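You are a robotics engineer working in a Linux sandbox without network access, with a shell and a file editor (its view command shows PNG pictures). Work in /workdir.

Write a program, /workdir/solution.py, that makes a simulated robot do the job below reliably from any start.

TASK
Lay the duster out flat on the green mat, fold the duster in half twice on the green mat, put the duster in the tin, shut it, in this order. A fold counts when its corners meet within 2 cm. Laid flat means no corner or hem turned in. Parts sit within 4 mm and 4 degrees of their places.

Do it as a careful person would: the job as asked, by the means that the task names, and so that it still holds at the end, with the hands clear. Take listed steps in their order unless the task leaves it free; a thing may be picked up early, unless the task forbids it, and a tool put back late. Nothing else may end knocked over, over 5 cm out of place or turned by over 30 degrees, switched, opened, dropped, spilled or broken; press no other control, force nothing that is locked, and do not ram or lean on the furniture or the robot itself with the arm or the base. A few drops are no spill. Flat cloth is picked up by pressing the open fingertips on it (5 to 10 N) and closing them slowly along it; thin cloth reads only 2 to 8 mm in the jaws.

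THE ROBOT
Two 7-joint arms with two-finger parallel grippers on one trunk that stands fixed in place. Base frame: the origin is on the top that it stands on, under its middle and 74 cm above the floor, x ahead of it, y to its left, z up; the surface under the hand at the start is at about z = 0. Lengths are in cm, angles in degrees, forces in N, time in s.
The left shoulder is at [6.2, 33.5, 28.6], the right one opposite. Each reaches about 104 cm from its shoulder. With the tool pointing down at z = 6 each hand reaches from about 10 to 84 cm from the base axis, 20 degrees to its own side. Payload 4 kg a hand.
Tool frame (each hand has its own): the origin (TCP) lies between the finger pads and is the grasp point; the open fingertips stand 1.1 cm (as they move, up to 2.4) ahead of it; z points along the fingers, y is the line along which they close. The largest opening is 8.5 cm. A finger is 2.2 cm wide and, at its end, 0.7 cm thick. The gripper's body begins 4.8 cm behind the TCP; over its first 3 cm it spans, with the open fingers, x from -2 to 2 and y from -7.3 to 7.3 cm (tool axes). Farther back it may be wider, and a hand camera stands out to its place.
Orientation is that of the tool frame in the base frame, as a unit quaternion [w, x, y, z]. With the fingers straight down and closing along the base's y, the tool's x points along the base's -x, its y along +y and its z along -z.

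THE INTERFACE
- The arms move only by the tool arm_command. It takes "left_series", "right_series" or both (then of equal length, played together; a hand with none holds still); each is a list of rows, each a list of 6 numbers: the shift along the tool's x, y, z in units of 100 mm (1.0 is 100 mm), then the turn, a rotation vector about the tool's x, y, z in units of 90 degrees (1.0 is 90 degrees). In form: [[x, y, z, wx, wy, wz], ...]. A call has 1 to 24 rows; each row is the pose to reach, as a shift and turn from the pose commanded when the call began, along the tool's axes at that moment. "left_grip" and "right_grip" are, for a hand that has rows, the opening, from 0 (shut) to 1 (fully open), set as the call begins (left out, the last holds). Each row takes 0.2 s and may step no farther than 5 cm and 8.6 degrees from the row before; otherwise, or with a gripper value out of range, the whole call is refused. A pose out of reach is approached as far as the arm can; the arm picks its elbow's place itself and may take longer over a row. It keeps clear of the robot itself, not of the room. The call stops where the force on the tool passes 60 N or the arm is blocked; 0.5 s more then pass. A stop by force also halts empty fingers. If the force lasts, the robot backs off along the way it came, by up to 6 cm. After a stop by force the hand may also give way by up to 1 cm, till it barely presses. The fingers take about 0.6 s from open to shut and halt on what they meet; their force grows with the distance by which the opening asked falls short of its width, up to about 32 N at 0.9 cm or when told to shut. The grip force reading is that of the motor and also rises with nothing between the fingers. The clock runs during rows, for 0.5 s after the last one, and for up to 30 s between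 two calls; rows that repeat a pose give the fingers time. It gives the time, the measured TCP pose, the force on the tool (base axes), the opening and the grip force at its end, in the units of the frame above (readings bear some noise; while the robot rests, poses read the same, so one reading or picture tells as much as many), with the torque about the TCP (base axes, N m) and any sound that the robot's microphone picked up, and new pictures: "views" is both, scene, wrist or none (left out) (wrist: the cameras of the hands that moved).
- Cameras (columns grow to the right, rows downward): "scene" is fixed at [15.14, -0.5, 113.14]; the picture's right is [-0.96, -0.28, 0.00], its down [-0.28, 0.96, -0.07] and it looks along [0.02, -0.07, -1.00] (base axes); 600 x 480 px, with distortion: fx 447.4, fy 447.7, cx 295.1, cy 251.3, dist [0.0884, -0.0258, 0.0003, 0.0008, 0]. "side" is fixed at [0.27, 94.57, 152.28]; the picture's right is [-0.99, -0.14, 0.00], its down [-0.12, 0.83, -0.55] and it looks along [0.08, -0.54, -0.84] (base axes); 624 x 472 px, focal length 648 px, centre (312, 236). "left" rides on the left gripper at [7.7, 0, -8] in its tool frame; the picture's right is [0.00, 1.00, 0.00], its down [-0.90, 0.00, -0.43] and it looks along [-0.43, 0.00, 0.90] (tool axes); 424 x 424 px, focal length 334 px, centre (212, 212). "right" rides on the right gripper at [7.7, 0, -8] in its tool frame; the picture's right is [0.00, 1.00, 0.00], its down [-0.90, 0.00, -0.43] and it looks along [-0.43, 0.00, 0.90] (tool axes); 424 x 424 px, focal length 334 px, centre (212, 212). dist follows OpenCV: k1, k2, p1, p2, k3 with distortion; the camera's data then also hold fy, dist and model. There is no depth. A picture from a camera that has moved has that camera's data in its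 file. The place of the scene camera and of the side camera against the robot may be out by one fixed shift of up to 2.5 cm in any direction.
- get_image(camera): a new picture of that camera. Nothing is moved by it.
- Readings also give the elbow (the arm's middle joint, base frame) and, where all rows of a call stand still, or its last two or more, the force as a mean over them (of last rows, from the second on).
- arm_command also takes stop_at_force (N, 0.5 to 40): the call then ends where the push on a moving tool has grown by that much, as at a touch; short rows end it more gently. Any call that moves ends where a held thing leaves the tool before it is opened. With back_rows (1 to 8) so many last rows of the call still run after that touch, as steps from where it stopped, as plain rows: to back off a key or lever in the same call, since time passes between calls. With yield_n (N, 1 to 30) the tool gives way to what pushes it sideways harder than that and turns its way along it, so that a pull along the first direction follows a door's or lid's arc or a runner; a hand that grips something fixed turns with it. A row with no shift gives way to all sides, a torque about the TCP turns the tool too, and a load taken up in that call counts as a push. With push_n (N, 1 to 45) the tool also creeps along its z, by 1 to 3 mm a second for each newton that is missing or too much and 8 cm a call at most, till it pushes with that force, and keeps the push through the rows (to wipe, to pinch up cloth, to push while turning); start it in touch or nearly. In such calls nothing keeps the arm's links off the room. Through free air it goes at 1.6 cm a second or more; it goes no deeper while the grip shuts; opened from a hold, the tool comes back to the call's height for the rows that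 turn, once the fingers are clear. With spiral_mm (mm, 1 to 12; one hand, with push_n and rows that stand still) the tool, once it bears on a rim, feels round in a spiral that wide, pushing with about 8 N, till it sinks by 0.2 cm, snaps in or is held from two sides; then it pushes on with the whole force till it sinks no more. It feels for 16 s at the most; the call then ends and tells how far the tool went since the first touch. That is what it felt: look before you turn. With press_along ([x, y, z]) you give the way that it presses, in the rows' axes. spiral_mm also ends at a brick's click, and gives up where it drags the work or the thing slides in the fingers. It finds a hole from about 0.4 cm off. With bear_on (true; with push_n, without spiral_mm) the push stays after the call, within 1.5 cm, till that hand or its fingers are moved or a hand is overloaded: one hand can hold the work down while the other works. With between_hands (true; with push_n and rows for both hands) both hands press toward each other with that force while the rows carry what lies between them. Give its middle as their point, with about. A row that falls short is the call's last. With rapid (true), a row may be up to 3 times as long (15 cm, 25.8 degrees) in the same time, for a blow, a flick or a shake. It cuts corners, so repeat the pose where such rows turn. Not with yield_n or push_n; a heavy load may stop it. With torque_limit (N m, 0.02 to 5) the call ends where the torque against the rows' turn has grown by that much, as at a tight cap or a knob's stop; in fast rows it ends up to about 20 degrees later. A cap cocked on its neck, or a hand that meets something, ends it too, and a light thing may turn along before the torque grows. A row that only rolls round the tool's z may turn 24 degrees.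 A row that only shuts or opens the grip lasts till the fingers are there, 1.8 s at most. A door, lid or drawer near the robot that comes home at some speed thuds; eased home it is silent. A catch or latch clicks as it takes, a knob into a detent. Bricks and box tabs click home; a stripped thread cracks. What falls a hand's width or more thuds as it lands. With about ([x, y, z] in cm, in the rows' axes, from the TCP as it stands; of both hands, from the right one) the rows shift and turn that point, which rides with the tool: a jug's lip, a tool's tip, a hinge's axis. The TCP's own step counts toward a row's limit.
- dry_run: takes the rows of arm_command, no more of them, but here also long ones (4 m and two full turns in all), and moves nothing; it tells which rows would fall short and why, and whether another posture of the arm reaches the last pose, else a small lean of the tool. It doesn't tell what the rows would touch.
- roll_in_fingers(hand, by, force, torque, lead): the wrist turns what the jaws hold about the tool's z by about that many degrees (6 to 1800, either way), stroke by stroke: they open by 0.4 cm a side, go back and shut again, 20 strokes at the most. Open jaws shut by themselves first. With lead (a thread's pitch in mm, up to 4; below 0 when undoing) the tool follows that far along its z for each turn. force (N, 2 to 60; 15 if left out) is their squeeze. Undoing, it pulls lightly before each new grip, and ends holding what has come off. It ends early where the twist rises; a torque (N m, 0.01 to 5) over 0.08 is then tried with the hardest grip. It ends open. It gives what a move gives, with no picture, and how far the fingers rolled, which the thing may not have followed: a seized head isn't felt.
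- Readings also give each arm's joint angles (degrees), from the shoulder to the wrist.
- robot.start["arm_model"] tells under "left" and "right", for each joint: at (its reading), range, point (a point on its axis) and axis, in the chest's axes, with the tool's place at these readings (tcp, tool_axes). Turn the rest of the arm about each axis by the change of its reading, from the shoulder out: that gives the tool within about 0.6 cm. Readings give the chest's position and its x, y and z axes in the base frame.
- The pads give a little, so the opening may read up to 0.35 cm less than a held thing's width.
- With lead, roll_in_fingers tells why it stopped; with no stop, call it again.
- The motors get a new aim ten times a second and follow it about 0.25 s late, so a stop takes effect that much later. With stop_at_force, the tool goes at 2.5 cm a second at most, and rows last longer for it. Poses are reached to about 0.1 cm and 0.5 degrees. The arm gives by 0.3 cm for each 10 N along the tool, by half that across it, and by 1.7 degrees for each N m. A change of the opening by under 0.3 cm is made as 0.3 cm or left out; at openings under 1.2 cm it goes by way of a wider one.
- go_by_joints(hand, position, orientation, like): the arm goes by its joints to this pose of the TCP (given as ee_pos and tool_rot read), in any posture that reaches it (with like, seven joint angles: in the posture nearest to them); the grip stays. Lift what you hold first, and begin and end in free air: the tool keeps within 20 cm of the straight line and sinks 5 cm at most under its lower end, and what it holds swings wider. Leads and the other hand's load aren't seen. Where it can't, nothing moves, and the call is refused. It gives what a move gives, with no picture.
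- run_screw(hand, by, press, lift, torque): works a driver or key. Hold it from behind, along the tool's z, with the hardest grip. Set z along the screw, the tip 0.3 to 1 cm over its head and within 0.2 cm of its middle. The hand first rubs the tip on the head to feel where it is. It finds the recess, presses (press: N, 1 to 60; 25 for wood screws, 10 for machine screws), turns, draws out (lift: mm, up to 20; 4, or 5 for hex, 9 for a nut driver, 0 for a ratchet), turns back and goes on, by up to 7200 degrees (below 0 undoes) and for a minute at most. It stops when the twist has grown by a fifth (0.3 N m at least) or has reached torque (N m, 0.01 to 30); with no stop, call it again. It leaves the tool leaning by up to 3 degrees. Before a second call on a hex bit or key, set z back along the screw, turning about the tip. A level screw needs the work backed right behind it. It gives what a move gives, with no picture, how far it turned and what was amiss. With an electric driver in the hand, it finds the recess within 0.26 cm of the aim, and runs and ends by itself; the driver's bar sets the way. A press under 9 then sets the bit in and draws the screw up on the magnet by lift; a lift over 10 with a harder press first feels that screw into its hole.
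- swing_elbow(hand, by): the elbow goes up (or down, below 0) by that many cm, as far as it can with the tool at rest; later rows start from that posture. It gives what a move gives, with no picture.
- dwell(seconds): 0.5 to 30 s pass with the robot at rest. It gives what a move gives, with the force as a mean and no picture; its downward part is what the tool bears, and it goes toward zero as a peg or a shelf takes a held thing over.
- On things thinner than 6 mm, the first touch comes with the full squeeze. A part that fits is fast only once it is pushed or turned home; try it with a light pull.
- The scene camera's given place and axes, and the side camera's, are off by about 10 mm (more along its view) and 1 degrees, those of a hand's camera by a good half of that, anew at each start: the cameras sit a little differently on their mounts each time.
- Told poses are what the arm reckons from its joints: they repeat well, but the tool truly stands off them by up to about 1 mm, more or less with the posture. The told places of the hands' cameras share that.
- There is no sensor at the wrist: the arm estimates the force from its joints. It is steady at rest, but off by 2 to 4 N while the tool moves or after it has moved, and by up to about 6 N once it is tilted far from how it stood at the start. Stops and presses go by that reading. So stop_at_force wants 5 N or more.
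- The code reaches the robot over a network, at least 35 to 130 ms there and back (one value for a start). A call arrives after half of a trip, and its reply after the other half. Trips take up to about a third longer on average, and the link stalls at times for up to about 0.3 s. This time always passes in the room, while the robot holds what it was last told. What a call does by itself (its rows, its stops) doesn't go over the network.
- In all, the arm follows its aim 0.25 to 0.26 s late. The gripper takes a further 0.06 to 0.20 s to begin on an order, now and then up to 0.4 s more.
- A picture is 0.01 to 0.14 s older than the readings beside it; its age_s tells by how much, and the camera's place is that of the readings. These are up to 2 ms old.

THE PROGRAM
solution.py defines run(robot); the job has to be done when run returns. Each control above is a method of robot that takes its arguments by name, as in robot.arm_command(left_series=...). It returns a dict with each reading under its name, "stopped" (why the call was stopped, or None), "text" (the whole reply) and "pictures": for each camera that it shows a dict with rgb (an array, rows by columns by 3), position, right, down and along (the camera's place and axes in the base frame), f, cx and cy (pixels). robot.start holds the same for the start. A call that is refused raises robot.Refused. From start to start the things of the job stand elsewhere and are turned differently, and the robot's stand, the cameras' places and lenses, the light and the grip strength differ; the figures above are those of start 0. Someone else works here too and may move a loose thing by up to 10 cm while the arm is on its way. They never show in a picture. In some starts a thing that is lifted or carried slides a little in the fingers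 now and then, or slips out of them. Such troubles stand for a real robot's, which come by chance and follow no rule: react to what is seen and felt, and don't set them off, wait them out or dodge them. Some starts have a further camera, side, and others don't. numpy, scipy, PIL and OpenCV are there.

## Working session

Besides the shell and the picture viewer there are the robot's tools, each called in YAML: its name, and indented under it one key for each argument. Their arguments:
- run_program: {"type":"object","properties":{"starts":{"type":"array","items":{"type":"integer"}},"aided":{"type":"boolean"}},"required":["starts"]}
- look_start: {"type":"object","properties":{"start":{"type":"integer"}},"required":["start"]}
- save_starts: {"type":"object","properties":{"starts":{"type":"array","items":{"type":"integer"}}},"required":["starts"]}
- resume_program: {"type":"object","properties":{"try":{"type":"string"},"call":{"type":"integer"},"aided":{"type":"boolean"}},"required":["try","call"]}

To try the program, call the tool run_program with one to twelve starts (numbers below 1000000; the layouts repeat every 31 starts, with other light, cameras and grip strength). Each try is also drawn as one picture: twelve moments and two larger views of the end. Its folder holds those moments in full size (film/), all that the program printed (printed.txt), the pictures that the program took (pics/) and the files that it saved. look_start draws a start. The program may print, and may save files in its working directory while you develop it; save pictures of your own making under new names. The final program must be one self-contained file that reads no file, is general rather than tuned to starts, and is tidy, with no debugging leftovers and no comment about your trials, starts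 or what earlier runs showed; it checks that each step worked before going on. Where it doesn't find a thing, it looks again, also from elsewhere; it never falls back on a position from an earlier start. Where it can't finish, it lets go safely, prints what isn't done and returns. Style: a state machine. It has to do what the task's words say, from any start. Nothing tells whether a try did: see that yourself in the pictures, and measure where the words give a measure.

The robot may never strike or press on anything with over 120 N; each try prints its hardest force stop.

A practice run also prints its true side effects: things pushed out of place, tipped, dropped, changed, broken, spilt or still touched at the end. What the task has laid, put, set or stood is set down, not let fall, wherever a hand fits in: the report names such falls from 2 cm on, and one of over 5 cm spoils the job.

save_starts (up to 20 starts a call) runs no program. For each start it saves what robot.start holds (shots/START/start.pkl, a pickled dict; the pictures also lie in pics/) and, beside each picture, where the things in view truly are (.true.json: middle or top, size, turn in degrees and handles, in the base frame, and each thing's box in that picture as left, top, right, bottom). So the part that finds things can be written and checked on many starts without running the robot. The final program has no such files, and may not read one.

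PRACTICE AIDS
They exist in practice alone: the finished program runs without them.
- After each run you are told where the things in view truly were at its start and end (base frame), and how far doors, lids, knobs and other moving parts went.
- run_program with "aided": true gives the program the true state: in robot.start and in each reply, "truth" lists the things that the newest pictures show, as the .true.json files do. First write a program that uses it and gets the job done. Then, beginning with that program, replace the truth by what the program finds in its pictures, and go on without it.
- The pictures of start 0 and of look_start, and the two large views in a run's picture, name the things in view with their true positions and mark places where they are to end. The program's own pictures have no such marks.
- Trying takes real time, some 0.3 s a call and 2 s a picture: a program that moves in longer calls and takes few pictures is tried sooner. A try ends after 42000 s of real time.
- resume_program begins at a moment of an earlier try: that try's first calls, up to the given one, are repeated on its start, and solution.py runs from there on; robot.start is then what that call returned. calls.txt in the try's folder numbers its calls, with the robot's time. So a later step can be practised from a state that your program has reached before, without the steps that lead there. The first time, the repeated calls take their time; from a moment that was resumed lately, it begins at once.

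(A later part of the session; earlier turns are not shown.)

```bash
cd /workdir; cat dev/flat.py dev/fold.py dev/tin.py
```

```text
# ---------------------------------------------------------------- laying flat

POSTS = (((6, 33), 4.7), ((0, 0), 5.4), ((6, -33), 4.7))
# The edge that the fingers hold ends so far ahead of them.
FLOP = 4.5
# Distance before the end and height of the hands on their way down; the lower hem first skims the table.
LAY_PATH = ((32, 30), (31, 24.8), (26, 23.2), (21, 20), (15, 15), (8, 9), (2.5, 4.2), (0, 2.0))
# Places against the mat's middle, each with the height at which hanging cloth passes it.
DRAG_PATH = (((6, -22), 38), ((9, -10), 25), ((15, 1), 13), ((16.7, 15), 4.5))


def spare(sheet, mat):
    """How far (cm) a sheet lies inside the mat and off the robot's feet."""
    feet = [sheet.outside(np.array(centre)) - radius for centre, radius in POSTS]
    return min(0.5 - mat.outside(sheet.corners()).max(), *feet)


def resting_place(sheet, mat):
    """The place on the mat that has room for a sheet and takes the least turning."""
    def cost(v):
        room = min(spare(Rect(v[:2], v[2], sheet.size), mat), 1.5)
        return ((v[2] - sheet.yaw) / 40)**2 + dist(v[:2], sheet.centre) / 200 - room

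    starts = [np.r_[mat.centre, sheet.yaw + turn] for turn in (-30, 0, 30)]
    fits = [minimize(cost, v, method="Nelder-Mead", options={"initial_simplex": v + np.eye(4, 3) * 3, "xatol": 0.05})
            for v in starts]
    v = min(fits, key=lambda fit: fit.fun).x
    return Rect(v[:2], v[2], sheet.size)


class Spreader:
    """Opens the duster and places it on the mat."""

    def __init__(self, hands):
        self.hands, self.arms, self.scene = hands, hands.arms, hands.scene

    def trail(self, hand, inward, hanging):
        """Draws the cloth that one hand holds over the mat, so that it trails behind and opens."""
        start = self.arms.where(hand)
        route, place, facing = [start + UP * max((38 if hanging else 4) - start[2], 0)], start[:2], inward
        for spot, z in DRAG_PATH[0 if hanging else 1:]:
            spot = self.scene.mat.at(*spot)
            facing = nearest(heading(place - spot) if len(route) > hanging else self.scene.mat.yaw - 105, facing)
            yaw = start[3] + facing - inward
            route.append(pose(spot, z if hanging else 4.5, yaw + roll_excess(hand, spot, yaw)))
            place = spot
        self.hands.carry({hand: route + [route[-1] + pose(3.5 * unit(facing), -3.3, 0)]})
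        self.arms.hold([hand], 2, grip={hand: 3.0})
        self.hands.lift(hand)

    def drag(self, outline, attempt):
        """Takes the duster by one point and trails it: flat where it lies before the mat, else hanging."""
        mat, tin = self.scene.mat, self.scene.tin
        way = unit(mat.yaw + 75)
        tips = outline.tips + [outline.farthest(heading(way) + turn) for turn in (0, -90, 180, 90)]
        hanging = attempt > 1 or (outline.centre - mat.centre) @ way > -15 or tin.outside(outline.rim).min() < 0.5
        if tin.outside(outline.centre) < 0:
            tips = [Tip(tin.centre - ON_TOP.depth * unit(tin.yaw), tin.yaw, 0)]
            self.scene.mind(self.scene.lid)
        plans = []
        for tip in tips:
            later = [(mat.at(*DRAG_PATH[-1][0]), nearest(mat.yaw - 97 - tip.inward, 0))]
            hand, p, cost = self.hands.nearer_hand(tip, ON_TOP, later, "left")
            plans.append((cost - 3 * tip.quality - (0 if hanging else tip.place @ way), hand, p, tip))
        plans.sort(key=lambda plan: plan[0])
        _, hand, p, tip = plans[attempt % 2 if hanging and len(plans) > 1 else 0]
        self.scene.park(OTHER[hand])
        self.hands.take(hand, p, tip, ON_TOP, outline)
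        self.trail(hand, tip.inward, hanging)
        self.scene.mind(tin, self.scene.lid)
        self.scene.duster = mat.at(11, -2)

    def plan_lay(self, outline, gentle, skip):
        """A pair of tips to lift the duster by: the best but for skip, or None if there is none."""
        tips = outline.tips + [outline.farthest(direction) for direction in range(0, 360, 45)]
        lines = []
        for right, left in product(tips, repeat=2):
            line = left.place - right.place
            along, length = nearest(heading(line), 45), np.linalg.norm(line)
            if 12 < length < SIDE + 2 and -55 < along < 130:
                side = np.sign(cross(line, outline.centre - right.place))
                askew = nearest(np.array([right.inward - side * 45, left.inward - side * 135]), along) - along
                merit = (right.quality + 0.1) * (left.quality + 0.1) * np.exp(-askew @ askew / 60**2)
                whole_hem = 0.15 + np.exp(-((outline.between(right.place, left.place) - HEM) / 2.2)**2)
                merit *= whole_hem * min(length / SIDE, 1)**2 * (1 if side > 0 else 0.4)
                lines.append((merit, along, {"left": left, "right": right}))
        plans = []
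        for merit, along, tips in sorted(lines, key=lambda line: -line[0])[:8]:
            pinches, later, sheet = {}, {}, self.laying_place()
            for hand, side in zip(HANDS, (1, -1)):
                off = nearest(along + 90 + side * 90 - tips[hand].inward, 0)
                square = tips[hand].quality > 0.3 and 15 < abs(off) < 85 and not gentle
                pinches[hand] = AT_CORNER._replace(askew=45 * np.sign(off)) if square else ON_TOP._replace(askew=off)
                later[hand] = [(sheet.at(side * (12.8 - pinches[hand].aside), SIDE / 2), sheet.yaw - along + off - pinches[hand].askew)]
            pair = Pair(self.hands, tips, pinches, later)
            if pair.cost < 14:
                plans.append((merit * np.exp(-pair.cost / 8), pair))
        return sorted(plans, key=lambda plan: -plan[0])[skip % len(plans)][1] if plans else None

    def laying_place(self):
        """Where both hands have room to lay the duster down: over the mat's far edge."""
        return Rect(self.scene.mat.at(8, -3.5), self.scene.mat.yaw + 14, SIDE)

    def lay(self, outline, pair):
        """Lifts the duster by two tips till it hangs, stretches it and trails it down."""
        sheet, along = self.laying_place(), pair.along
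        pair.take(outline)
        taut = SIDE - 0.8 - sum(pinch.aside for pinch in pair.pinches.values())
        pair.span = min(pair.span, taut - 4)
        pair.go([(pair.middle, 5, pair.along, 0)])
        for hand in HANDS:
            pair.yaws[hand] += nearest(along - pair.tips[hand].inward - pair.pinches[hand].askew, 0, 180) + pair.along - along
        stops = [(sheet.at(0, SIDE / 2 - FLOP - before), z, sheet.yaw, 0) for before, z in LAY_PATH]
        pair.go([(pair.middle, 20, pair.along, 0), (sheet.at(2, -12), 34, sheet.yaw, 0)])
        pair.stretch(taut)
        pair.go(stops[:1])
        pair.go(stops[1:], step=1.8)
        pair.release(5.0)
        self.scene.duster = sheet.centre

    def tug(self, outline, tip, shift, turn=0.0, curl=0.0, depth=PRESSING.depth):
        """Slides a tip along under the pressing fingertips, then strokes outward over what curls up there."""
        arms, end = self.arms, tip.place + shift + depth * unit(tip.inward + turn)
        hand, p, _ = self.hands.nearer_hand(tip, PRESSING._replace(depth=depth), [(end, turn)], "right")
        self.scene.park(OTHER[hand])
        self.hands.compare(self.hands.hover(hand, p, PRESSING.opening), outline)
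        push = arms.bear_on(hand, p, PRESSING.opening, PRESSING.push) + PRESSING.push
        rows = arms.steer({hand: turned(arms.where(hand), end, turn)}, fixed_end=False)
        arms.press(hand, arms.trace(rows, 0.9, 6)[hand], push)
        if curl:
            raised = arms.where(hand) + 0.75 * UP
            stroke = arms.trace({hand: [raised, raised - pose((depth + curl) * unit(tip.inward), 0, 0)]}, 0.9)
            arms.play({hand: stroke[hand][:1 + np.cumprod(arms.margin(stroke)[1:] > 0.8).sum()]})
        self.hands.lift(hand)
        self.scene.duster = outline.centre + shift / 2

    def smooth(self, outline, sheet, tips, skip):
        """Draws the duster out where it falls shortest, at a corner or at the middle of a side.

        A ridge or a curl is drawn out at its own end. What is tucked under unrolls when the other end is drawn away.
        """
        plain = np.array([tip.quality for tip in tips])
        plain = np.r_[plain, (plain + np.roll(plain, 1)) / 2]
        tips = tips + [Tip(outline.rim_toward(outline.centre, way), way + 180, 0) for way in sheet.yaw + np.arange(0, 360, 90)]
        short = np.repeat([DIAGONAL, SIDE], 4) / 2 - [dist(tip.place, outline.centre) for tip in tips]
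        opposite = [2, 3, 0, 1, 6, 7, 4, 5]
        across = short + short[opposite]
        tucked = (across > 2.8) & (np.minimum(plain, plain[opposite]) < 0.5)
        costs = [self.hands.nearer_hand(tip, PRESSING, (), "right")[2] / 4 + 0.3 * unit(tip.inward)[1] for tip in tips]
        k = np.argsort(costs - across - np.where(tucked, 2 * plain, short / 2))[skip % len(tips)]
        unrolling = tucked[k] and plain[k] > plain[opposite[k]]
        pull, curl = (across[k] + 1.5, 0) if unrolling else (across[k], np.clip(across[k], 0.5, 3))
        self.tug(outline, tips[k], -pull * unit(tips[k].inward), curl=curl)

    def rub_out(self, outline, tip, corner, again):
        """Unrolls a tip that falls short of its corner: rubs it inward, then draws it out by the freed tip."""
        short, way = max(dist(tip.place, corner), 1.2), unit(tip.inward)
        self.tug(outline, tip, (1.3 + 1.2 * short) * way, depth=0.8 if again else 1.3 + short)
        outline = self.scene.find_duster()
        freed = outline.rim_toward(tip.place + (4 + 2 * short) * way, tip.inward + 180)
        self.tug(outline, Tip(freed, tip.inward, 0), corner - 0.3 * way - freed, depth=1.2)

    def place(self, outline, sheet, tips):
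        """Slides the flat duster wholly onto the mat, by the corner that has the longest way out."""
        goal = resting_place(sheet, self.scene.mat)
        shifts = goal.corners() - [tip.place for tip in tips]
        k = np.argmin([shift @ unit(tip.inward) - np.linalg.norm(shift) / 2 for shift, tip in zip(shifts, tips)])
        self.tug(outline, tips[k], shifts[k], goal.yaw - sheet.yaw)


# ---------------------------------------------------------------- folding

# Distance before the end, height and lean of the hands while they lay the hanging halves down.
DRAPE_PATH = ((19.7, 15, 15), (18.4, 12.9, 15), (14.4, 11.7, 15), (10, 9.4, 17), (5, 5.3, 21), (0, 1.0, 25))
# Where the hands end that, against the mat's middle.
DRAPE_END = np.array([15.0, -1.9])
# Share of the way, height as a share of it, and tilt of the hand that takes one end of the strip over to the other.
FLIP_PATH = ((0.03, 0.12, -39), (0.18, 0.3, -25), (0.5, 0.41, -5), (0.75, 0.35, 8), (0.95, 0.2, 12), (1, 0.05, 13))
# Distance, height and tilt of the open hand that then strokes the end down and leaves.
FLIP_STROKE = ((-0.5, 2.0, 8), (1.0, 1.7, 2), (3.8, 1.5, 0), (3.8, 5, 0), (0, 12, 0))
# How far from the crease that hand holds the end, and how far short of the other end it lets go.
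FLIP_ASIDE, FLIP_SHORT = 9.3, 4.8


def fold_sheet(hands, outline, tips):
    """Lifts the duster along its middle line, turns it by a quarter and lays the hanging halves down together."""
    mat = hands.scene.mat
    corners = np.array([tip.place for tip in tips])
    near, *_, far = sorted((corners + np.roll(corners, 1, 0)) / 2, key=lambda middle: middle @ unit(mat.yaw))
    along = heading(far - near)
    near, far = (outline.rim_toward((near + far) / 2, along + turn) for turn in (180, 0))
    later = {hand: [(mat.at(*DRAPE_END + [0, side * SIDE / 2]), mat.yaw + 90 - along)] for hand, side in zip(HANDS, (1, -1))}
    pair = Pair(hands, {"right": Tip(near, along, 0), "left": Tip(far, along + 180, 0)}, dict.fromkeys(HANDS, AT_HEM), later)
    pair.take(outline)
    pair.go([(pair.middle, 15, pair.along, 0), (mat.at(*DRAPE_END - [9, 0]), 15, mat.yaw + 50, -5)])
    pair.go([(mat.at(*DRAPE_END - [before, 0]), z, mat.yaw + 90, -lean) for before, z, lean in DRAPE_PATH], step=2.0)
    pair.release()
    hands.scene.duster = mat.at(*DRAPE_END - [5, 0])


def straighten_strip(spreader, outline, strip):
    """Draws out the end of the strip's crease that falls shortest."""
    ends = [(outline.farthest(strip.yaw + turn).place, strip.at(*strip.size * [side, -1] / 2), strip.yaw + turn + 180)
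            for side, turn in ((1, -45), (-1, -135))]
    place, corner, inward = max(ends, key=lambda end: dist(*end[:2]))
    spreader.tug(outline, Tip(place, inward, 0), corner - place, curl=0.5)


def fold_strip(hands, outline, strip):
    """Takes the right end of the once folded duster over onto its left end."""
    arms, way = hands.arms, strip.yaw
    near = hands.scoop(outline, strip, FLIP_ASIDE)
    start, end = near + SCOOP_DEPTH * unit(way), outline.rim_toward(near + FOLDED * unit(way), way) - FLIP_SHORT * unit(way)
    route = [edge_on(start + share * (end - start), 1.1 + z * dist(start, end), way, 0.3, tilt) for share, z, tilt in FLIP_PATH]
    hands.make_sure(arms.move({"right": route}, step=1.5, turn=5), "right")
    arms.hold(["right"], 3, grip={"right": 3.4})
    arms.move({"right": [edge_on(end + d * unit(way), z, way, 3.4, tilt) for d, z, tilt in FLIP_STROKE]}, step=1.2)
    hands.scene.duster = strip.centre + SIDE / 4 * unit(way)


# ---------------------------------------------------------------- the tin

# Distance before the end, height and lean of the hand while it draws the hanging packet in over the tin's rim.
STOW_PATH = ((19, 19, 0), (18.5, 15, 0), (13, 13.5, 0), (8, 10, 0), (3, 5.8, -6), (0, 3, -14), (0, 1.6, -16))
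KNOB_GRIP = 1.7
SEATED = 4.3


def free_place(tin, home, lid, zones):
    """The place nearest to home where the tin is out of some zones, and how much better it is than its own."""
    def overlap(box, other):
        return max(1 - min(other.outside(box.rim()).min(), box.outside(other.corners()).min()), 0)

    def cost(box):
        between = Rect((box.centre + tin.centre) / 2, (box.yaw + tin.yaw) / 2, TIN_SIDE)
        return (dist(box.centre, home.centre) + abs(box.yaw - yaw) / 6
                + 12 * sum(overlap(box, zone) for zone in zones)
                + 200 * (sum(overlap(box, solid) for solid in (lid, *ROOM[:2])) + overlap(between, lid)))

    yaw = nearest(home.yaw, tin.yaw, 90)
    shifts = product(range(-6, 25, 2), range(-26, 9, 2), (0, nearest(zones[0].yaw - yaw, 0, 90)))
    best = min((Rect(home.centre + [x, y], yaw + turn, TIN_SIDE, TIN_HEIGHT) for x, y, turn in shifts), key=cost)
    return best, cost(tin) - cost(best)


def move_tin(arms, scene, goal):
    """Takes the tin by a wall and sets it down at goal."""
    hand, tin = "right", scene.tin
    turn, reach = goal.yaw - tin.yaw, (TIN_SIDE - TIN_WALL) / 2
    out = tin.yaw + np.repeat([0, 90, 180, 270], 2)
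    poses = unwound(hand, [pose(tin.centre + reach * unit(a), 2.2, a + side) for a, side in zip(out, [90, -90] * 4)])
    ends = np.array([turned(p, goal.centre + reach * unit(a + turn), turn) for a, p in zip(out, poses)])
    room = np.minimum(room_for(hand, poses, ROOM), room_for(hand, ends, ROOM))
    best = (np.minimum(room, 5) - abs(poses[:, 3] - arms.where(hand)[3]) / 200).argmax()
    p, end = poses[best], ends[best]
    arms.travel(hand, p + 5 * UP, grip={hand: 3.6})
    if arms.move({hand: p}, step=1.0, stop_at_force=8):
        arms.hold([hand], 2, grip={hand: 0})
    if arms.holds(hand):
        arms.move({hand: [p + 1.2 * UP, end + 1.2 * UP]}, step=1.5, turn=5)
        arms.touch(hand, arms.where(hand) - 1.6 * UP, 6)
        tin.centre, tin.yaw = goal.centre + (arms.where(hand) - end)[:2], goal.yaw
    arms.hold([hand], 2, grip={hand: 3.0})
    arms.move({hand: arms.where(hand) + 9 * UP})


def take_packet(hands, outline, packet):
    """Pinches the folded duster at the middle of its second fold; gives how much of it that takes up."""
    hands.scene.park("left")
    hands.take_layers("right", packet.centre, packet.yaw + 180, AT_PACKET, outline)
    return AT_PACKET.depth + AT_PACKET.opening / 2


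def stow_packet(hands, outline, packet):
    """Lifts the folded duster by its second fold and draws it into the tin."""
    def route(way):
        end = tin.centre + last * unit(way)
        return [pose(end - before * unit(way), z, way + grip, lean, way) for before, z, lean in STOW_PATH]

    scene, arms, tin, hand = hands.scene, hands.arms, hands.scene.tin, "right"
    last = min(FOLDED / 2 + 0.7 - take_packet(hands, outline, packet), 4.2)
    p = arms.where(hand)
    grip = nearest(90, p[3] - packet.yaw, 180)
    hands.carry({hand: [pose(p[:2] - back * unit(packet.yaw), z, p[3]) + [0, 0, 0, 0, *(share * p[4:])]
                        for back, z, share in ((1, 5, 0.7), (3, 11, 0.3), (3, 19, 0))]})
    scene.mind(scene.lid)
    scene.duster = tin.centre
    way = min(nearest(tin.yaw + np.arange(0, 360, 90), packet.yaw),
              key=lambda way: ((way - packet.yaw) / 120)**2 + max(3 - room_for(hand, route(way), arms.boxes).min(), 0))
    for _ in range(3):
        way, aim = nearest(tin.yaw, way, 90), tin.centre
        hands.carry({hand: pose(aim - 4 * unit(way), 19, way + grip)})
        if scene.follow(tin, [hands.eyes.snap(hand)]) > 0.2 and dist(tin.centre, aim) < 2:
            break
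    way = nearest(tin.yaw, way, 90)
    hands.carry({hand: route(way)[:2]})
    hands.carry({hand: route(way)[2:]}, step=1.2, stop_at_force=12)
    arms.move({hand: [arms.where(hand) + pose(1.2 * unit(way), 0.3, 0)] * 3}, grip={hand: arms.width(hand) + 2.4})
    hands.lift(hand)
    scene.mind(tin, scene.lid)


def lies_in_tin(sight, tin):
    """Whether the duster is seen inside the tin, with nothing of it on or over the rim."""
    chart = Chart([sight], "yellow", tin.centre, 16, 0.15, z=TIN_HEIGHT, blue_hides=False)
    depth = tin.outside(chart.xy[chart.mask])
    inside, over = ((depth < -TIN_WALL).sum() * chart.cell**2, (depth > -TIN_WALL / 2).sum() * chart.cell**2)
    return inside > 80 and over < 0.6


def take_knob(arms, scene, knob, above, yaws, goal, turn=0.0):
    """Comes down on the lid's knob from a height and grips it, with the hand that has most room up to goal."""
    yaws, leans = np.array(list(product(yaws, range(-20, 21, 5)))).T
    heights = KNOB_GRIP + 1.1 * np.sin(np.radians(abs(leans)))
    plans = []
    for hand in HANDS:
        poses = unwound(hand, [pose(knob, z, yaw, lean, yaw) for z, yaw, lean in zip(heights, yaws, leans)])
        ends = np.array([turned(p, goal, turn) for p in poses]) + SEATED * UP
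        room = np.min([room_for(hand, q, ROOM) for q in (poses, (poses + ends) / 2, ends)], axis=0)
        cost = (2 * np.maximum(2 - room, 0)**2 + (leans / 10)**2 + 3 * (hand == "left")
                + abs(poses[:, 3] - arms.where(hand)[3]) / 200)
        plans.append((cost.min(), hand, poses[cost.argmin()]))
    _, hand, p = min(plans, key=lambda plan: plan[0])
    scene.park(OTHER[hand])
    arms.travel(hand, p + above * UP, grip={hand: 5.6})
    if arms.touch(hand, p, 7):
        arms.move({hand: arms.where(hand) + 0.4 * UP})
    arms.hold([hand], 2, grip={hand: 0})
    if arms.width(hand) < 2:
        leave_knob(arms, hand)
        raise Trouble("the lid's knob does not come into the fingers")
    return hand


def leave_knob(arms, hand):
    arms.hold([hand], 2, grip={hand: 5.6})
    arms.move({hand: arms.where(hand) + 8 * UP})


def set_lid_down(arms, hand, place, turn=0.0):
    """Takes the lid, if it is still held, to a free place and sets it down there."""
    lifted = arms.where(hand) * (1 - UP) + max(arms.where(hand)[2] + 1.5, KNOB_GRIP + SEATED + 3) * UP
    over = turned(lifted, place, turn)
    if arms.holds(hand) and arms.move({hand: [lifted, over]}, step=2.5, turn=5):
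        arms.touch(hand, over * (1 - UP) + (KNOB_GRIP - 1.2) * UP, 9)


def put_lid_on(arms, scene):
    """Takes the lid by its knob and presses it onto the tin; True if it went home, else it is taken back."""
    tin, lid = scene.tin, scene.lid
    turn = nearest(tin.yaw - lid.yaw, 0, 90)
    hand = take_knob(arms, scene, lid.centre, 4, range(0, 360, 15), tin.centre, turn)
    start = arms.where(hand)
    seat = turned(start, tin.centre, turn) + SEATED * UP
    carried = arms.move({hand: [start + (SEATED + 1.8) * UP, seat + 1.8 * UP]}, step=2.5, turn=5)
    zero = np.clip(arms.force(hand)[2], -4, 4)
    home = carried and arms.touch(hand, seat - 0.9 * UP, 6) and abs(arms.where(hand)[2] - seat[2]) < 0.25
    if home:
        arms.press(hand, [arms.where(hand)] * 3, zero + 10)
    else:
        set_lid_down(arms, hand, lid.centre, -turn)
    leave_knob(arms, hand)
    return home


def take_lid_off(arms, scene, knob):
    """Takes a lid that lies askew on the tin, or leans on it, back to where it lay before."""
    tin = scene.tin
    slope = heading([tin.outside(knob + step) - tin.outside(knob - step) for step in np.eye(2)])
    hand = take_knob(arms, scene, knob, 9, slope + np.add.outer([0, 180], [-15, 0, 15]).ravel(), scene.lid.centre)
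    set_lid_down(arms, hand, scene.lid.centre)
    leave_knob(arms, hand)
```

```bash
cd /workdir; cat dev/main.py dev/spy.py dev/x3.py dev/s14.py; cat t53.py
```

```text
# ---------------------------------------------------------------- the job

MOST_STEPS = 60
LEFT_TO_DO = {"find_things": 0, "make_room": 0, "spread": 0, "fold_once": 1, "fold_twice": 1, "check_folds": 1,
              "put_back": 2, "stow": 2, "check_tin": 2, "shut": 3, "check_lid": 3}
STEPS = ("laying the duster flat on the mat", "folding it twice", "putting it in the tin", "shutting the tin")


class Job:
    """The state machine. Each state looks whether the step before it has worked, acts, and names the next."""

    def __init__(self, robot):
        self.robot, self.arms = robot, Arms(robot)
        self.eyes = Eyes(robot, self.arms)
        self.scene = Scene(self.arms, self.eyes)
        self.hands = Hands(self.arms, self.eyes, self.scene)
        self.spreader = Spreader(self.hands)
        self.tin_moves = self.drags = self.lays = self.tugs = self.idle = self.restarts = self.troubles = 0
        self.least_flaw, self.rubbed = np.inf, []
        self.flat = self.tin_home = None
        self.pressed_home = False

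    def run(self):
        state = "find_things"
        for _ in range(MOST_STEPS):
            try:
                state, self.troubles = getattr(self, state)(), 0
            except (Trouble, self.robot.Refused) as trouble:
                print(f"{state}: {trouble}")
                self.troubles += 1
                self.let_go()
                state = "spread" if state == "fold_once" else state
            if state == "done":
                return
        print("Not done:", ", ".join(STEPS[LEFT_TO_DO[state]:]))

    def let_go(self):
        """Sets down whatever the hands still hold and takes them clear."""
        arms = self.arms
        try:
            for hand in HANDS:
                if not arms.holds(hand):
                    arms.hold([hand], 1, grip={hand: max(arms.width(hand), 2.5)})
                    if arms.where(hand)[2] < 8:
                        self.hands.lift(hand)
            holding = [hand for hand in HANDS if arms.holds(hand)]
            if len(holding) == 1 and arms.where(holding[0])[2] > 8 and arms.width(holding[0]) < 2:
                self.scene.park(OTHER[holding[0]])
                self.spreader.trail(holding[0], self.scene.mat.yaw - 105, hanging=True)
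            elif holding:
                arms.move({hand: arms.where(hand) * (1 - UP) + 1.5 * UP for hand in holding}, step=0.5, stop_at_force=5)
                arms.hold(holding, 2, grip={hand: arms.width(hand) + 2.2 for hand in holding})
                self.hands.lift(*holding)
        except (Trouble, self.robot.Refused):
            arms.hold(HANDS, 2, grip=dict.fromkeys(HANDS, 4.0))
        self.scene.mind(*(box for box in (self.scene.tin, self.scene.lid) if box))

    def start_over(self):
        self.least_flaw, self.tugs, self.rubbed, self.lays, self.restarts = np.inf, 0, [], 2, self.restarts + 1
        return "make_room"

    def shift_tin(self, zones, worth):
        """Moves the tin out of some zones, as near its own place as they allow; False if it may stay."""
        scene = self.scene
        scene.measure(scene.tin)
        self.tin_home = self.tin_home or Rect(scene.tin.centre, scene.tin.yaw, TIN_SIDE)
        goal, gain = free_place(scene.tin, self.tin_home, scene.lid, zones)
        self.tin_moves = self.tin_moves + 1 if gain > worth and self.tin_moves < 3 else 0
        if self.tin_moves:
            move_tin(self.arms, scene, goal)
        return self.tin_moves > 0

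    def find_things(self):
        self.arms.set_posture("right", PARK["right"])
        self.scene.find_mat()
        self.scene.find_boxes()
        return "make_room"

    def make_room(self):
        mat = self.scene.mat
        zones = [Rect(mat.at(5, -2), mat.yaw, mat.size + [10, 12]), Rect(mat.at(0, -30), mat.yaw, (28, 24))]
        return "make_room" if self.shift_tin(zones, 12) else "spread"

    def spread(self):
        spreader, mat, outline = self.spreader, self.scene.mat, self.scene.find_duster()
        sheet = outline.fit((SIDE, SIDE)).facing(mat.yaw + 15)
        tips = outline.corner_tips(sheet)
        share, (slack, bulge) = outline.share(sheet), outline.flaws(tips)
        short = np.array([dist(tip.place, corner) for tip, corner in zip(tips, sheet.corners())])
        turned_in = short + [0.6 * (0 < tip.quality < 0.55) for tip in tips]
        flaw, k = max(slack, 1.4 * bulge, 40 * (0.985 - share), short.max()), turned_in.argmax()
        self.idle = self.idle + 1 if flaw > self.least_flaw - 0.15 else 0
        self.least_flaw, self.tugs = min(flaw, self.least_flaw), self.tugs + 1
        placed = spare(sheet, mat) > -0.4 - 0.15 * self.tugs
        allowed = 3.2 if self.idle >= 3 else min(1.0 + 0.15 * (self.lays + self.tugs) + 1.0 * (not placed), 3.2)
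        if flaw < 3.2 and turned_in[k] > 1.35 + 0.1 * len(self.rubbed) and self.rubbed.count(k) < 3 and len(self.rubbed) < 5:
            self.rubbed.append(k)
            spreader.rub_out(outline, tips[k], sheet.corners()[k], self.rubbed.count(k) == 2)
        elif flaw < allowed and placed:
            self.flat = outline, tips
            return "fold_once"
        elif flaw < allowed and self.tugs < 12:
            self.least_flaw = np.inf
            spreader.place(outline, sheet, tips)
        elif flaw < 7.5 and bulge < 2.9 and self.idle < (3 if flaw < 3.2 else 2) and self.tugs < 10:
            spreader.smooth(outline, sheet, tips, self.idle + self.troubles)
        else:
            self.least_flaw, self.tugs, self.rubbed = np.inf, 0, []
            self.open_heap(outline, share)
        return "spread"

    def open_heap(self, outline, share):
        """Draws a heap out by one corner, or lays it anew by two, as far as it has got."""
        spreader = self.spreader
        heaped = outline.centre[1] < self.scene.mat.centre[1] - 22 or self.scene.tin.outside(outline.centre) < 0
        pair = None if heaped else spreader.plan_lay(outline, self.lays > 0 and share < 0.62, self.troubles)
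        if pair:
            self.lays += 1
            spreader.lay(outline, pair)
        else:
            self.drags += 1
            spreader.drag(outline, self.drags - 1)

    def fold_once(self):
        self.tugs = 0
        fold_sheet(self.hands, *self.flat)
        return "fold_twice"

    def packet(self, outline, allowed):
        """The square that the twice folded duster fills, or None where its corners do not meet."""
        square = outline.fit((FOLDED, FOLDED))
        return square if sum(outline.misfit(square)) < allowed + 0.5 * self.restarts else None

    def fold_twice(self):
        mat, outline = self.scene.mat, self.scene.find_duster()
        strip = outline.fit((SIDE, FOLDED)).facing(mat.yaw + 90)
        short, over = outline.misfit(strip)
        askew = strip.size[0] < SIDE or mat.outside(strip.corners()).max() > 2.5
        if askew or over > 0.9 + 0.4 * self.restarts or short > 5.5 - self.tugs:
            return self.start_over()
        if short > 1.6 + self.tugs / 2:
            self.tugs += 1
            straighten_strip(self.spreader, outline, strip)
            return "fold_twice"
        fold_strip(self.hands, outline, strip)
        return "check_folds"

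    def check_folds(self):
        return "put_back" if self.packet(self.scene.find_duster(), 0.95) else self.start_over()

    def put_back(self):
        return "put_back" if self.shift_tin([Rect(self.scene.duster, self.scene.mat.yaw, FOLDED + 3)], 3) else "stow"

    def stow(self):
        outline = self.scene.find_duster()
        packet = self.packet(outline, 1.5)
        if packet is None:
            return self.start_over()
        stow_packet(self.hands, outline, packet.facing(self.scene.mat.yaw - 90))
        return "check_tin"

    def check_tin(self):
        sight = self.scene.measure(self.scene.tin)
        return "shut" if lies_in_tin(sight, self.scene.tin) else self.start_over()

    def shut(self):
        self.scene.measure(self.scene.lid)
        self.pressed_home = put_lid_on(self.arms, self.scene)
        return "check_lid"

    def check_lid(self):
        tin, lid, knob = self.scene.tin, self.scene.lid, self.scene.find_knob()
        if self.pressed_home and dist(knob, tin.centre) < 1.2:
            return "done"
        self.pressed_home = False
        if tin.outside(knob) < TIN_SIDE / np.sqrt(2) and dist(knob, lid.centre) > 3:
            take_lid_off(self.arms, self.scene, knob)
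            return "check_lid"
        lid.centre = knob
        return "check_tin"


def run(robot):
    Job(robot).run()


import pickle as _pk, time as _tm
class Spy:
    def __init__(s,r):
        s._r=r; s.start=r.start; s.Refused=r.Refused; s.n=0; s.t0=_tm.time(); s.f=open('log.txt','w'); s.truth={}; s._keep(r.start)
    def note(s,*a): s.f.write(' '.join(map(str,a))+'\n'); s.f.flush()
    def _keep(s,r):
        for t in r.get('truth',[]) or []: s.truth[t['name']]=t if 'centre' in t else s.truth.get(t['name'],t)
        if r.get('pictures'):
            d=dict(r); d['pictures']={c:dict(p,rgb=cv2.imencode('.png',p['rgb'])[1]) for c,p in r['pictures'].items()}
            _pk.dump(d,open(f'r{s.n:03d}.pkl','wb'))
            for t in r.get('truth',[]) or []:
                if t['name'][:3]=='tin' and 'centre' in t: s.note('    B',t['name'],t['centre'],t['yaw'],t['tilt'])
                if t['name']=='duster': s.note('    T',t['own_corners'],'top',t['top_z'],'open',t['lies_open'],{k:v for k,v in t.items() if k not in('name','own_corners','top_z','lies_open','corners','box','centre')} or '')
    def __getattr__(s,name):
        def f(**k):
            s.n+=1
            try: r=getattr(s._r,name)(**k)
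            except s.Refused as e: s.note(s.n,name,'REFUSED',e); raise
            o={a:b for a,b in k.items() if not a.endswith('series') and a not in('press_along','orientation','like') and b!='none'}
            s.note(s.n,name[:4],f"t={r.get('time')} real={_tm.time()-s.t0:.0f}",o,(r.get('stopped') or '')[:110], r['text'][:300] if name=='dry_run' else [l for l in r['text'].split('\n') if 'reach' in l or not l.startswith(('time','left','right','chest')) and 'stopped' not in l] or '')
            for h in HANDS:
                if (h+'_series' in k or k.get('hand')==h) and h+'_ee_pos' in r:
                    s.note('   ',h[0],r[h+'_ee_pos'],'F',r[h+'_wrist_force'],*(('M',r[h+'_wrist_torque']) if 'push_n' in k else ()),'w',r[h+'_grip_width'],r[h+'_finger_force'],'q',[round(x) for x in r[h+'_joint angles']],'e',[round(x) for x in r[h+'_elbow']])
            s._keep(r)
            return r
        return f

import os, sys, traceback, builtins
ROBOT=None; VIEWS=not os.environ.get('V')
def startno(): return int(os.getcwd().split('start')[-1])
def note(*a): ROBOT.note(*a)
def print(*a): builtins.print(*a); note('PRINT',*a)
def fmt(v):
    if isinstance(v,Rect): return f'R({v.centre.round(2).tolist()} {v.yaw:.1f} {v.size.round(1).tolist()} t{v.top:.1f})'
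    if isinstance(v,Tip): return f'Tip({v.place.round(1).tolist()} {v.inward:.0f} q{v.quality:.2f})'
    if isinstance(v,Outline): return f'Outline(a{v.area/784:.3f} open{v.open.mean() if len(v.open) else 0:.2f} {fmt(v.tips)})'
    if isinstance(v,Pair): return f'Pair(c{v.cost:.1f} along{v.along:.0f} {fmt(v.tips)} {fmt(v.poses)})'
    if isinstance(v,np.ndarray): return str(v.round(1).tolist())
    if isinstance(v,(list,tuple)): return '['+' '.join(fmt(x) for x in v)+']'
    if isinstance(v,dict): return '{'+' '.join(f'{k}:{fmt(x)}' for k,x in v.items())+'}'
    if isinstance(v,(float,np.floating)): return f'{v:.2f}'
    if isinstance(v,(str,int,bool,np.bool_,type(None))): return str(v)
    return '.'
def watch(owner,name,before=False):
    f=globals()[name] if owner is None else getattr(owner,name)
    def g(*a,**k):
        if before: note('>>',name,fmt([x for x in a if not isinstance(x,Outline)]))
        r=f(*a,**k)
        if not before: note('==',name,fmt([x for x in a if not isinstance(x,Outline)]),'->',fmt(r))
        return r
    if owner is None: globals()[name]=g
    else: setattr(owner,name,staticmethod(g) if isinstance(owner.__dict__[name],staticmethod) else g)
_play=Arms.play
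def play(self,rows,*a,**k):
    m=self.margin(rows)
    if len(m)>6 or m.min()<1: self.robot.note('  margin',m.min().round(1),'at',m.argmin(),'of',len(m),{h:np.round(r[-1]).tolist() for h,r in rows.items()})
    if m.min()<0.5 and os.environ.get('V'):
        for i in range(len(m)):
            if m[i]<0.5: builtins.print(self.robot.n+1,i,m[i].round(1),[(h[0],rows[h][i].round().astype(int).tolist(),float(clearance(h,rows[h][i],self.boxes).round(1)[0]),int(joint_margin(h,rows[h][i])[0])) for h in rows])
    if (len(rows)==2 or LIMIT.get('look') and self.holds(next(iter(rows)))) and not a and 'views' not in k and 'push_n' not in k and VIEWS: k['views']='both'
    return _play(self,rows,*a,**k)
Arms.play=play
def dump(job,state):
    sc=job.scene
    _pk.dump(dict(state=state,gains=job.eyes.gains,fixes=job.eyes.fixes,shut=job.arms.shut,duster=sc.duster,
        rects={k:getattr(sc,k) and vars(getattr(sc,k)) for k in('mat','tin','lid')},
        home=job.tin_home and vars(job.tin_home),job={k:v for k,v in vars(job).items() if isinstance(v,(int,bool))}),open(f'state{job.robot.n:03d}.pk','wb'))
def load(job,path):
    d=_pk.load(open(path,'rb')); sc=job.scene
    job.eyes.gains,job.eyes.fixes,job.arms.shut,sc.duster=d['gains'],d['fixes'],d['shut'],d['duster']
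    for k,v in d['rects'].items(): setattr(sc,k,v and Rect(**v))
    vars(job).update(d['job']); job.tin_home=d['home'] and Rect(**d['home']); sc.mind(sc.tin,sc.lid); dump(job,d['state']); return d['state']
class Enough(BaseException): pass
LIMIT=dict(t=900,real=4500)
def staged(name):
    f=getattr(Job,name)
    def g(self):
        if self.arms.reading['time']-self.robot.start['time']>LIMIT['t'] or _tm.time()-self.robot.t0>LIMIT['real']: raise Enough
        note('STATE',name,'after call',self.robot.n,'t',self.arms.reading['time']); dump(self,name)
        if os.environ.get('V'): builtins.print('STATE',name,self.robot.n,self.arms.reading['time'])
        return f(self)
    setattr(Job,name,g)
for _n in LEFT_TO_DO: staged(_n)
for _o,_n in ((Outline,'misfit'),(Outline,'flaws'),(Outline,'differs'),(Scene,'follow'),(Scene,'find_duster'),(Spreader,'plan_lay'),(Hands,'hover'),(Arms,'pinch'),
              (None,'free_place'),(None,'lies_in_tin'),(None,'put_lid_on'),(Scene,'find_knob'),(None,'knob_in'),(None,'resting_place')): watch(_o,_n)
for _o,_n in ((Spreader,'drag'),(Spreader,'lay'),(Spreader,'tug'),(Spreader,'smooth'),(Spreader,'place'),(Spreader,'trail'),(Pair,'take'),(Pair,'stretch'),(Pair,'release'),(Hands,'take'),(Hands,'scoop'),(None,'move_tin'),(None,'take_lid_off'),(Job,'let_go')): watch(_o,_n,True)
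def begin(robot):
    global ROBOT
    ROBOT=Spy(robot); return Job(ROBOT)
def guarded(f,*a):
    try: f(*a)
    except Enough: print('ENOUGH')
    except Exception: print(traceback.format_exc())
def run(robot): guarded(begin(robot).run)

LIMIT.update(t=1100,real=4500)
LEDGE={}
_take_packet=take_packet
def take_packet(hands,outline,packet):
    global AT_PACKET
    AT_PACKET=AT_PACKET._replace(ledge=LEDGE.get(startno(),0.5)); note('>> S',AT_PACKET.ledge); return _take_packet(hands,outline,packet)
watch(None,'straighten_strip',True); watch(Spreader,'rub_out',True); watch(Job,'start_over',True)
_p2=Arms.play
def play2(self,rows,*a,**k):
    if LIMIT.get('look')==2 and VIEWS and not a and 'views' not in k and list(rows)==['right'] and rows['right'][-1][2]<8 and 'push_n' not in k: k['views']='wrist'
    if LIMIT.get('look')==1 and VIEWS and not a and 'views' not in k and 'push_n' in k and 'grip' in k: k['views']='wrist'
    return _p2(self,rows,*a,**k)
Arms.play=play2
def looking(name,level):
    f=getattr(Job,name)
    def g(self):
        LIMIT['look']=level; note('>> V aside',FLIP_ASIDE,'layers',FLIP_SHORT)
        try: return f(self)
        finally: LIMIT['look']=0
    setattr(Job,name,g)
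looking('fold_twice',2); looking('stow',1)
if os.environ.get('V')=='2':
    def run(robot):
        job=begin(robot); job.find_things(); job.make_room(); job.scene.duster=np.array([24,15.]); job.fold_twice(); job.scene.duster=np.array([24,22.])
        job.robot._r.poly=Rect((24.7,22),0,14.2).corners(); job.put_back(); job.stow()
if os.environ.get('V')=='3':
    def run(robot):
        job=begin(robot); job.find_things(); job.make_room(); job.robot._r.poly=Rect((15.6,16),19,27.8).corners(); job.robot._r.own=[0,1,2,3]; job.scene.duster=np.array([16,15.]); o=job.scene.find_duster()
        sh=o.fit((SIDE,SIDE)).facing(15); tips=o.corner_tips(sh)
        for k in range(4):
            job.robot._r.poly=Rect((15.6,16),19,27.8).corners()
            try: job.spreader.rub_out(o,Tip(tips[k].place+1.5*unit(tips[k].inward),tips[k].inward,1),sh.corners()[k],False); print('ok',k)
            except Trouble as t: print(k,t)
from off import *
import pickle
def lag(sight,outline,place,direction,z=1.1):
    rim,depths=outline.rim_toward(place,direction),np.arange(0.3,6,RIM_STEP)
    grid=rim-depths[:,None,None]*unit(direction)+np.linspace(-0.8,0.8,9)[:,None]*unit(direction+90)
    light=sight.brightness(grid,z).mean(1)
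    steps=(light[6:]-light[:-6])
    sharp=gaussian_filter1d(light,1.5,order=1)[3:-3]*4-gaussian_filter1d(light,5,order=1)[3:-3]*4
    pk=np.flatnonzero((steps==maximum_filter1d(steps,7))&(steps>0.025))
    return ' '.join(f'{depths[k+3]:.1f}:{steps[k]:.2f}/{sharp[k]:.2f}' for k in pk)
for r_ in sys.argv[1:]:
  for dd in sorted(glob.glob(f'runs/{r_}_start*')):
    run=dd[5:]
    L=open(f'runs/{run}/log.txt').read(); m=re.findall(r'STATE check_tin after call (\d+)',L)
    if not m: continue
    ns=[n for n in nums(run) if n>int(m[0])]
    if not ns: continue
    st=pickle.load(open(sorted(glob.glob(f'runs/{run}/state*.pk'))[-1],'rb'))
    d=ld(run,ns[0]); r=R0(); r.start=d; a=Arms(r); p=d['pictures']['right']; s=Sight(p,st['gains']['right'],st['fixes']['right'],((),()),a.width('right'))
    t={t['name']:t for t in d['truth']}; T=np.array(t['duster']['own_corners']); tin=[x for x in d['truth'] if x['name']=='tin' and 'centre' in x][0]; c=np.array(tin['centre'])[:2]
    way=nearest(tin['yaw'],heading(T[:,:2].mean(0)-c)-45,90); o=Outline([s],c,11,0.9)
    v=(T[:,:2]-c)@unit(way); v=(v-v.max())[np.argsort(T[:,2])]
    print(run,'true',v.round(1),'open %.2f'%o.open.mean(),'|',lag(s,o,o.centre+3.6*unit(way+90),way),'|',lag(s,o,o.centre-3.6*unit(way+90),way))
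```

```bash
cd /workdir; python3 t53.py 048 049 2>&1 | cut -c1-220; python3 t19.py 049 | cut -c1-200
```

```text
048_start341 true [-0.9 -0.5  0.  -1.9] open 0.00 | 0.6:0.51/0.33 1.8:0.16/0.08 4.7:0.04/0.01 | 0.6:0.22/0.12 1.9:0.03/0.00 4.4:0.05/0.02
048_start343 true [-0.   0.  -2.1 -0.6] open 0.02 | 0.9:0.14/0.08 2.3:0.16/0.07 | 0.6:0.08/0.03 1.9:0.25/0.10 2.8:0.04/-0.01
048_start344 true [ 0.  -1.2 -0.4 -3. ] open 0.00 | 1.8:0.20/0.11 5.6:0.03/0.02 | 0.6:0.24/0.11 1.4:0.09/0.01 5.4:0.04/0.01
048_start347 true [ 0.  -2.7 -0.6 -2.4] open 0.00 | 0.8:0.09/0.03 1.9:0.03/0.00 | 0.8:0.18/0.09 2.0:0.06/0.00
048_start348 true [-0.2 -0.4  0.  -1.2] open 0.00 | 1.3:0.12/0.05 2.5:0.03/0.01 | 1.2:0.10/0.04 2.1:0.05/0.00 3.0:0.03/0.01
048_start363 true [-0.4 -0.3  0.  -0.9] open 0.00 | 1.0:0.18/0.08 | 0.9:0.25/0.10 4.6:0.03/0.01 5.6:0.03/0.01
048_start364 true [-2.3  0.  -1.  -1.9] open 0.00 | 0.6:0.14/0.07 1.7:0.10/0.04 | 0.6:0.21/0.09 1.4:0.03/-0.00 1.8:0.03/-0.01
048_start368 true [ 0.  -0.9 -2.2 -0.8] open 0.00 | 0.6:0.36/0.22 2.0:0.18/0.10 | 1.5:0.14/0.06 2.6:0.03/-0.00
372 9.3/4.8      f1 [ 0.3 -0.1][ 0.0  0.0]
377 9.3/4.8 S 0.5 f1 [ 0.3 -0.4][ 0.0 -0.3] | fol 1.0 [-0.3 -0.8][ 0.1  0.1][-0.1 -0.3] z0.4
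378 9.3/4.8 S 0.5 f1 [ 0.2 -0.3][-1.3  0.1] | fol 1.7 [-0.9  0.0][-1.1  0.8][-1.3  0.1] z1.0
380 9.3/4.8 S 0.5 f1 [-0.1  0.2][ 0.1 -0.4] | fol 1.3 [ 0.3 -0.7][ 0.1 -0.1][ 0.2 -0.4] z1.0
382 9.3/4.8      f1 [ 0.1  0.1][-0.1 -0.3]
386 9.3/4.8      f1 [ 0.0 -0.2][-0.1 -0.2] | fol 4.0 [-3.2 -0.5][-3.9 -0.6][-0.1  0.1] z1.1
389 9.3/4.8 S 0.5 f1 [ 0.1  0.1][-0.1 -0.1] | fol 0.9 [ 0.1 -0.1][-0.4  0.3][ 0.0 -0.3] z0.9
390 9.3/4.8 S 0.5 f1 [ 0.2  0.1][ 0.1 -0.1] | fol 1.3 [-0.2 -0.1][ 0.0  0.6][ 0.0 -0.3] z1.3
391 9.3/4.8 S 0.5 f1 [ 0.2  0.1][-0.1 -0.2] | fol 1.3 [ 0.3 -0.3][ 0.2  0.2][-0.1 -0.4] z1.2
392 9.3/4.8      f1 [-0.1 -0.2][-0.1  0.1] | fol 1.9 [-0.3 -0.8][ 0.8  0.7][-0.2 -0.3] z1.5
393 9.3/4.8 S 0.5 f1 [ 0.1  0.0][ 0.0 -0.3] | fol 1.1 [ 0.2 -0.5][ 0.1  0.2][ 0.1 -0.3] z1.0
398 9.3/4.8 S 0.5 f1 [-0.1 -0.1][ 0.1 -0.1] | fol 1.1 [ 0.0 -0.6][ 0.0  0.1][ 0.0 -0.2] z0.9
```

```bash
cd /workdir; cat t51.py; python3 t51.py 450 3 048_start341 048_start343 048_start344 048_start347 048_start364 048_start368
```

```text
# raw picture at check_tin with the true corners
from off import *
import pickle
ims=[]
for run in sys.argv[3:]:
    L=open(f'runs/{run}/log.txt').read(); m=re.findall(r'STATE check_tin after call (\d+)',L)
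    if not m: continue
    ns=[n for n in nums(run) if n>int(m[0])]
    if not ns: continue
    st=pickle.load(open(sorted(glob.glob(f'runs/{run}/state*.pk'))[-1],'rb'))
    d=ld(run,ns[0]); r=R0(); r.start=d; a=Arms(r); p=d['pictures']['right']; s=Sight(p,st['gains']['right'],st['fixes']['right'],((),()),a.width('right'))
    t={t['name']:t for t in d['truth']}; T=np.array(t['duster']['own_corners']); c=np.array([x for x in d['truth'] if x['name']=='tin' and 'centre' in x][0]['centre'])[:2]
    ty=[x for x in d['truth'] if x['name']=='tin' and 'centre' in x][0]['yaw']; yaw=nearest(ty,heading(T[:,:2].mean(0)-c)-135,90); R=Rect(c,yaw,1); n=int(sys.argv[1])
    g=np.linspace(-10,10,n); uv=np.stack(np.meshgrid(g,-g),-1); P=np.dstack([c+uv@R.axes(),np.full((n,n),1.2)])
    im=cv2.remap(p['rgb'],s.pixels(P).astype(np.float32),None,cv2.INTER_CUBIC); im=np.clip(im*(200/np.percentile(im,97)),0,255).astype(np.uint8)
    for k in np.argsort(T[:,2]):
        u=(T[k,:2]-c)@R.axes().T; cv2.circle(im,(int((u[0]+10)/20*n),int((10-u[1])/20*n)),2,(255,0,0),-1)
    cv2.putText(im,run[9:],(4,14),0,.5,(255,255,255)); ims.append(im)
show(ims,int(sys.argv[2]))
```

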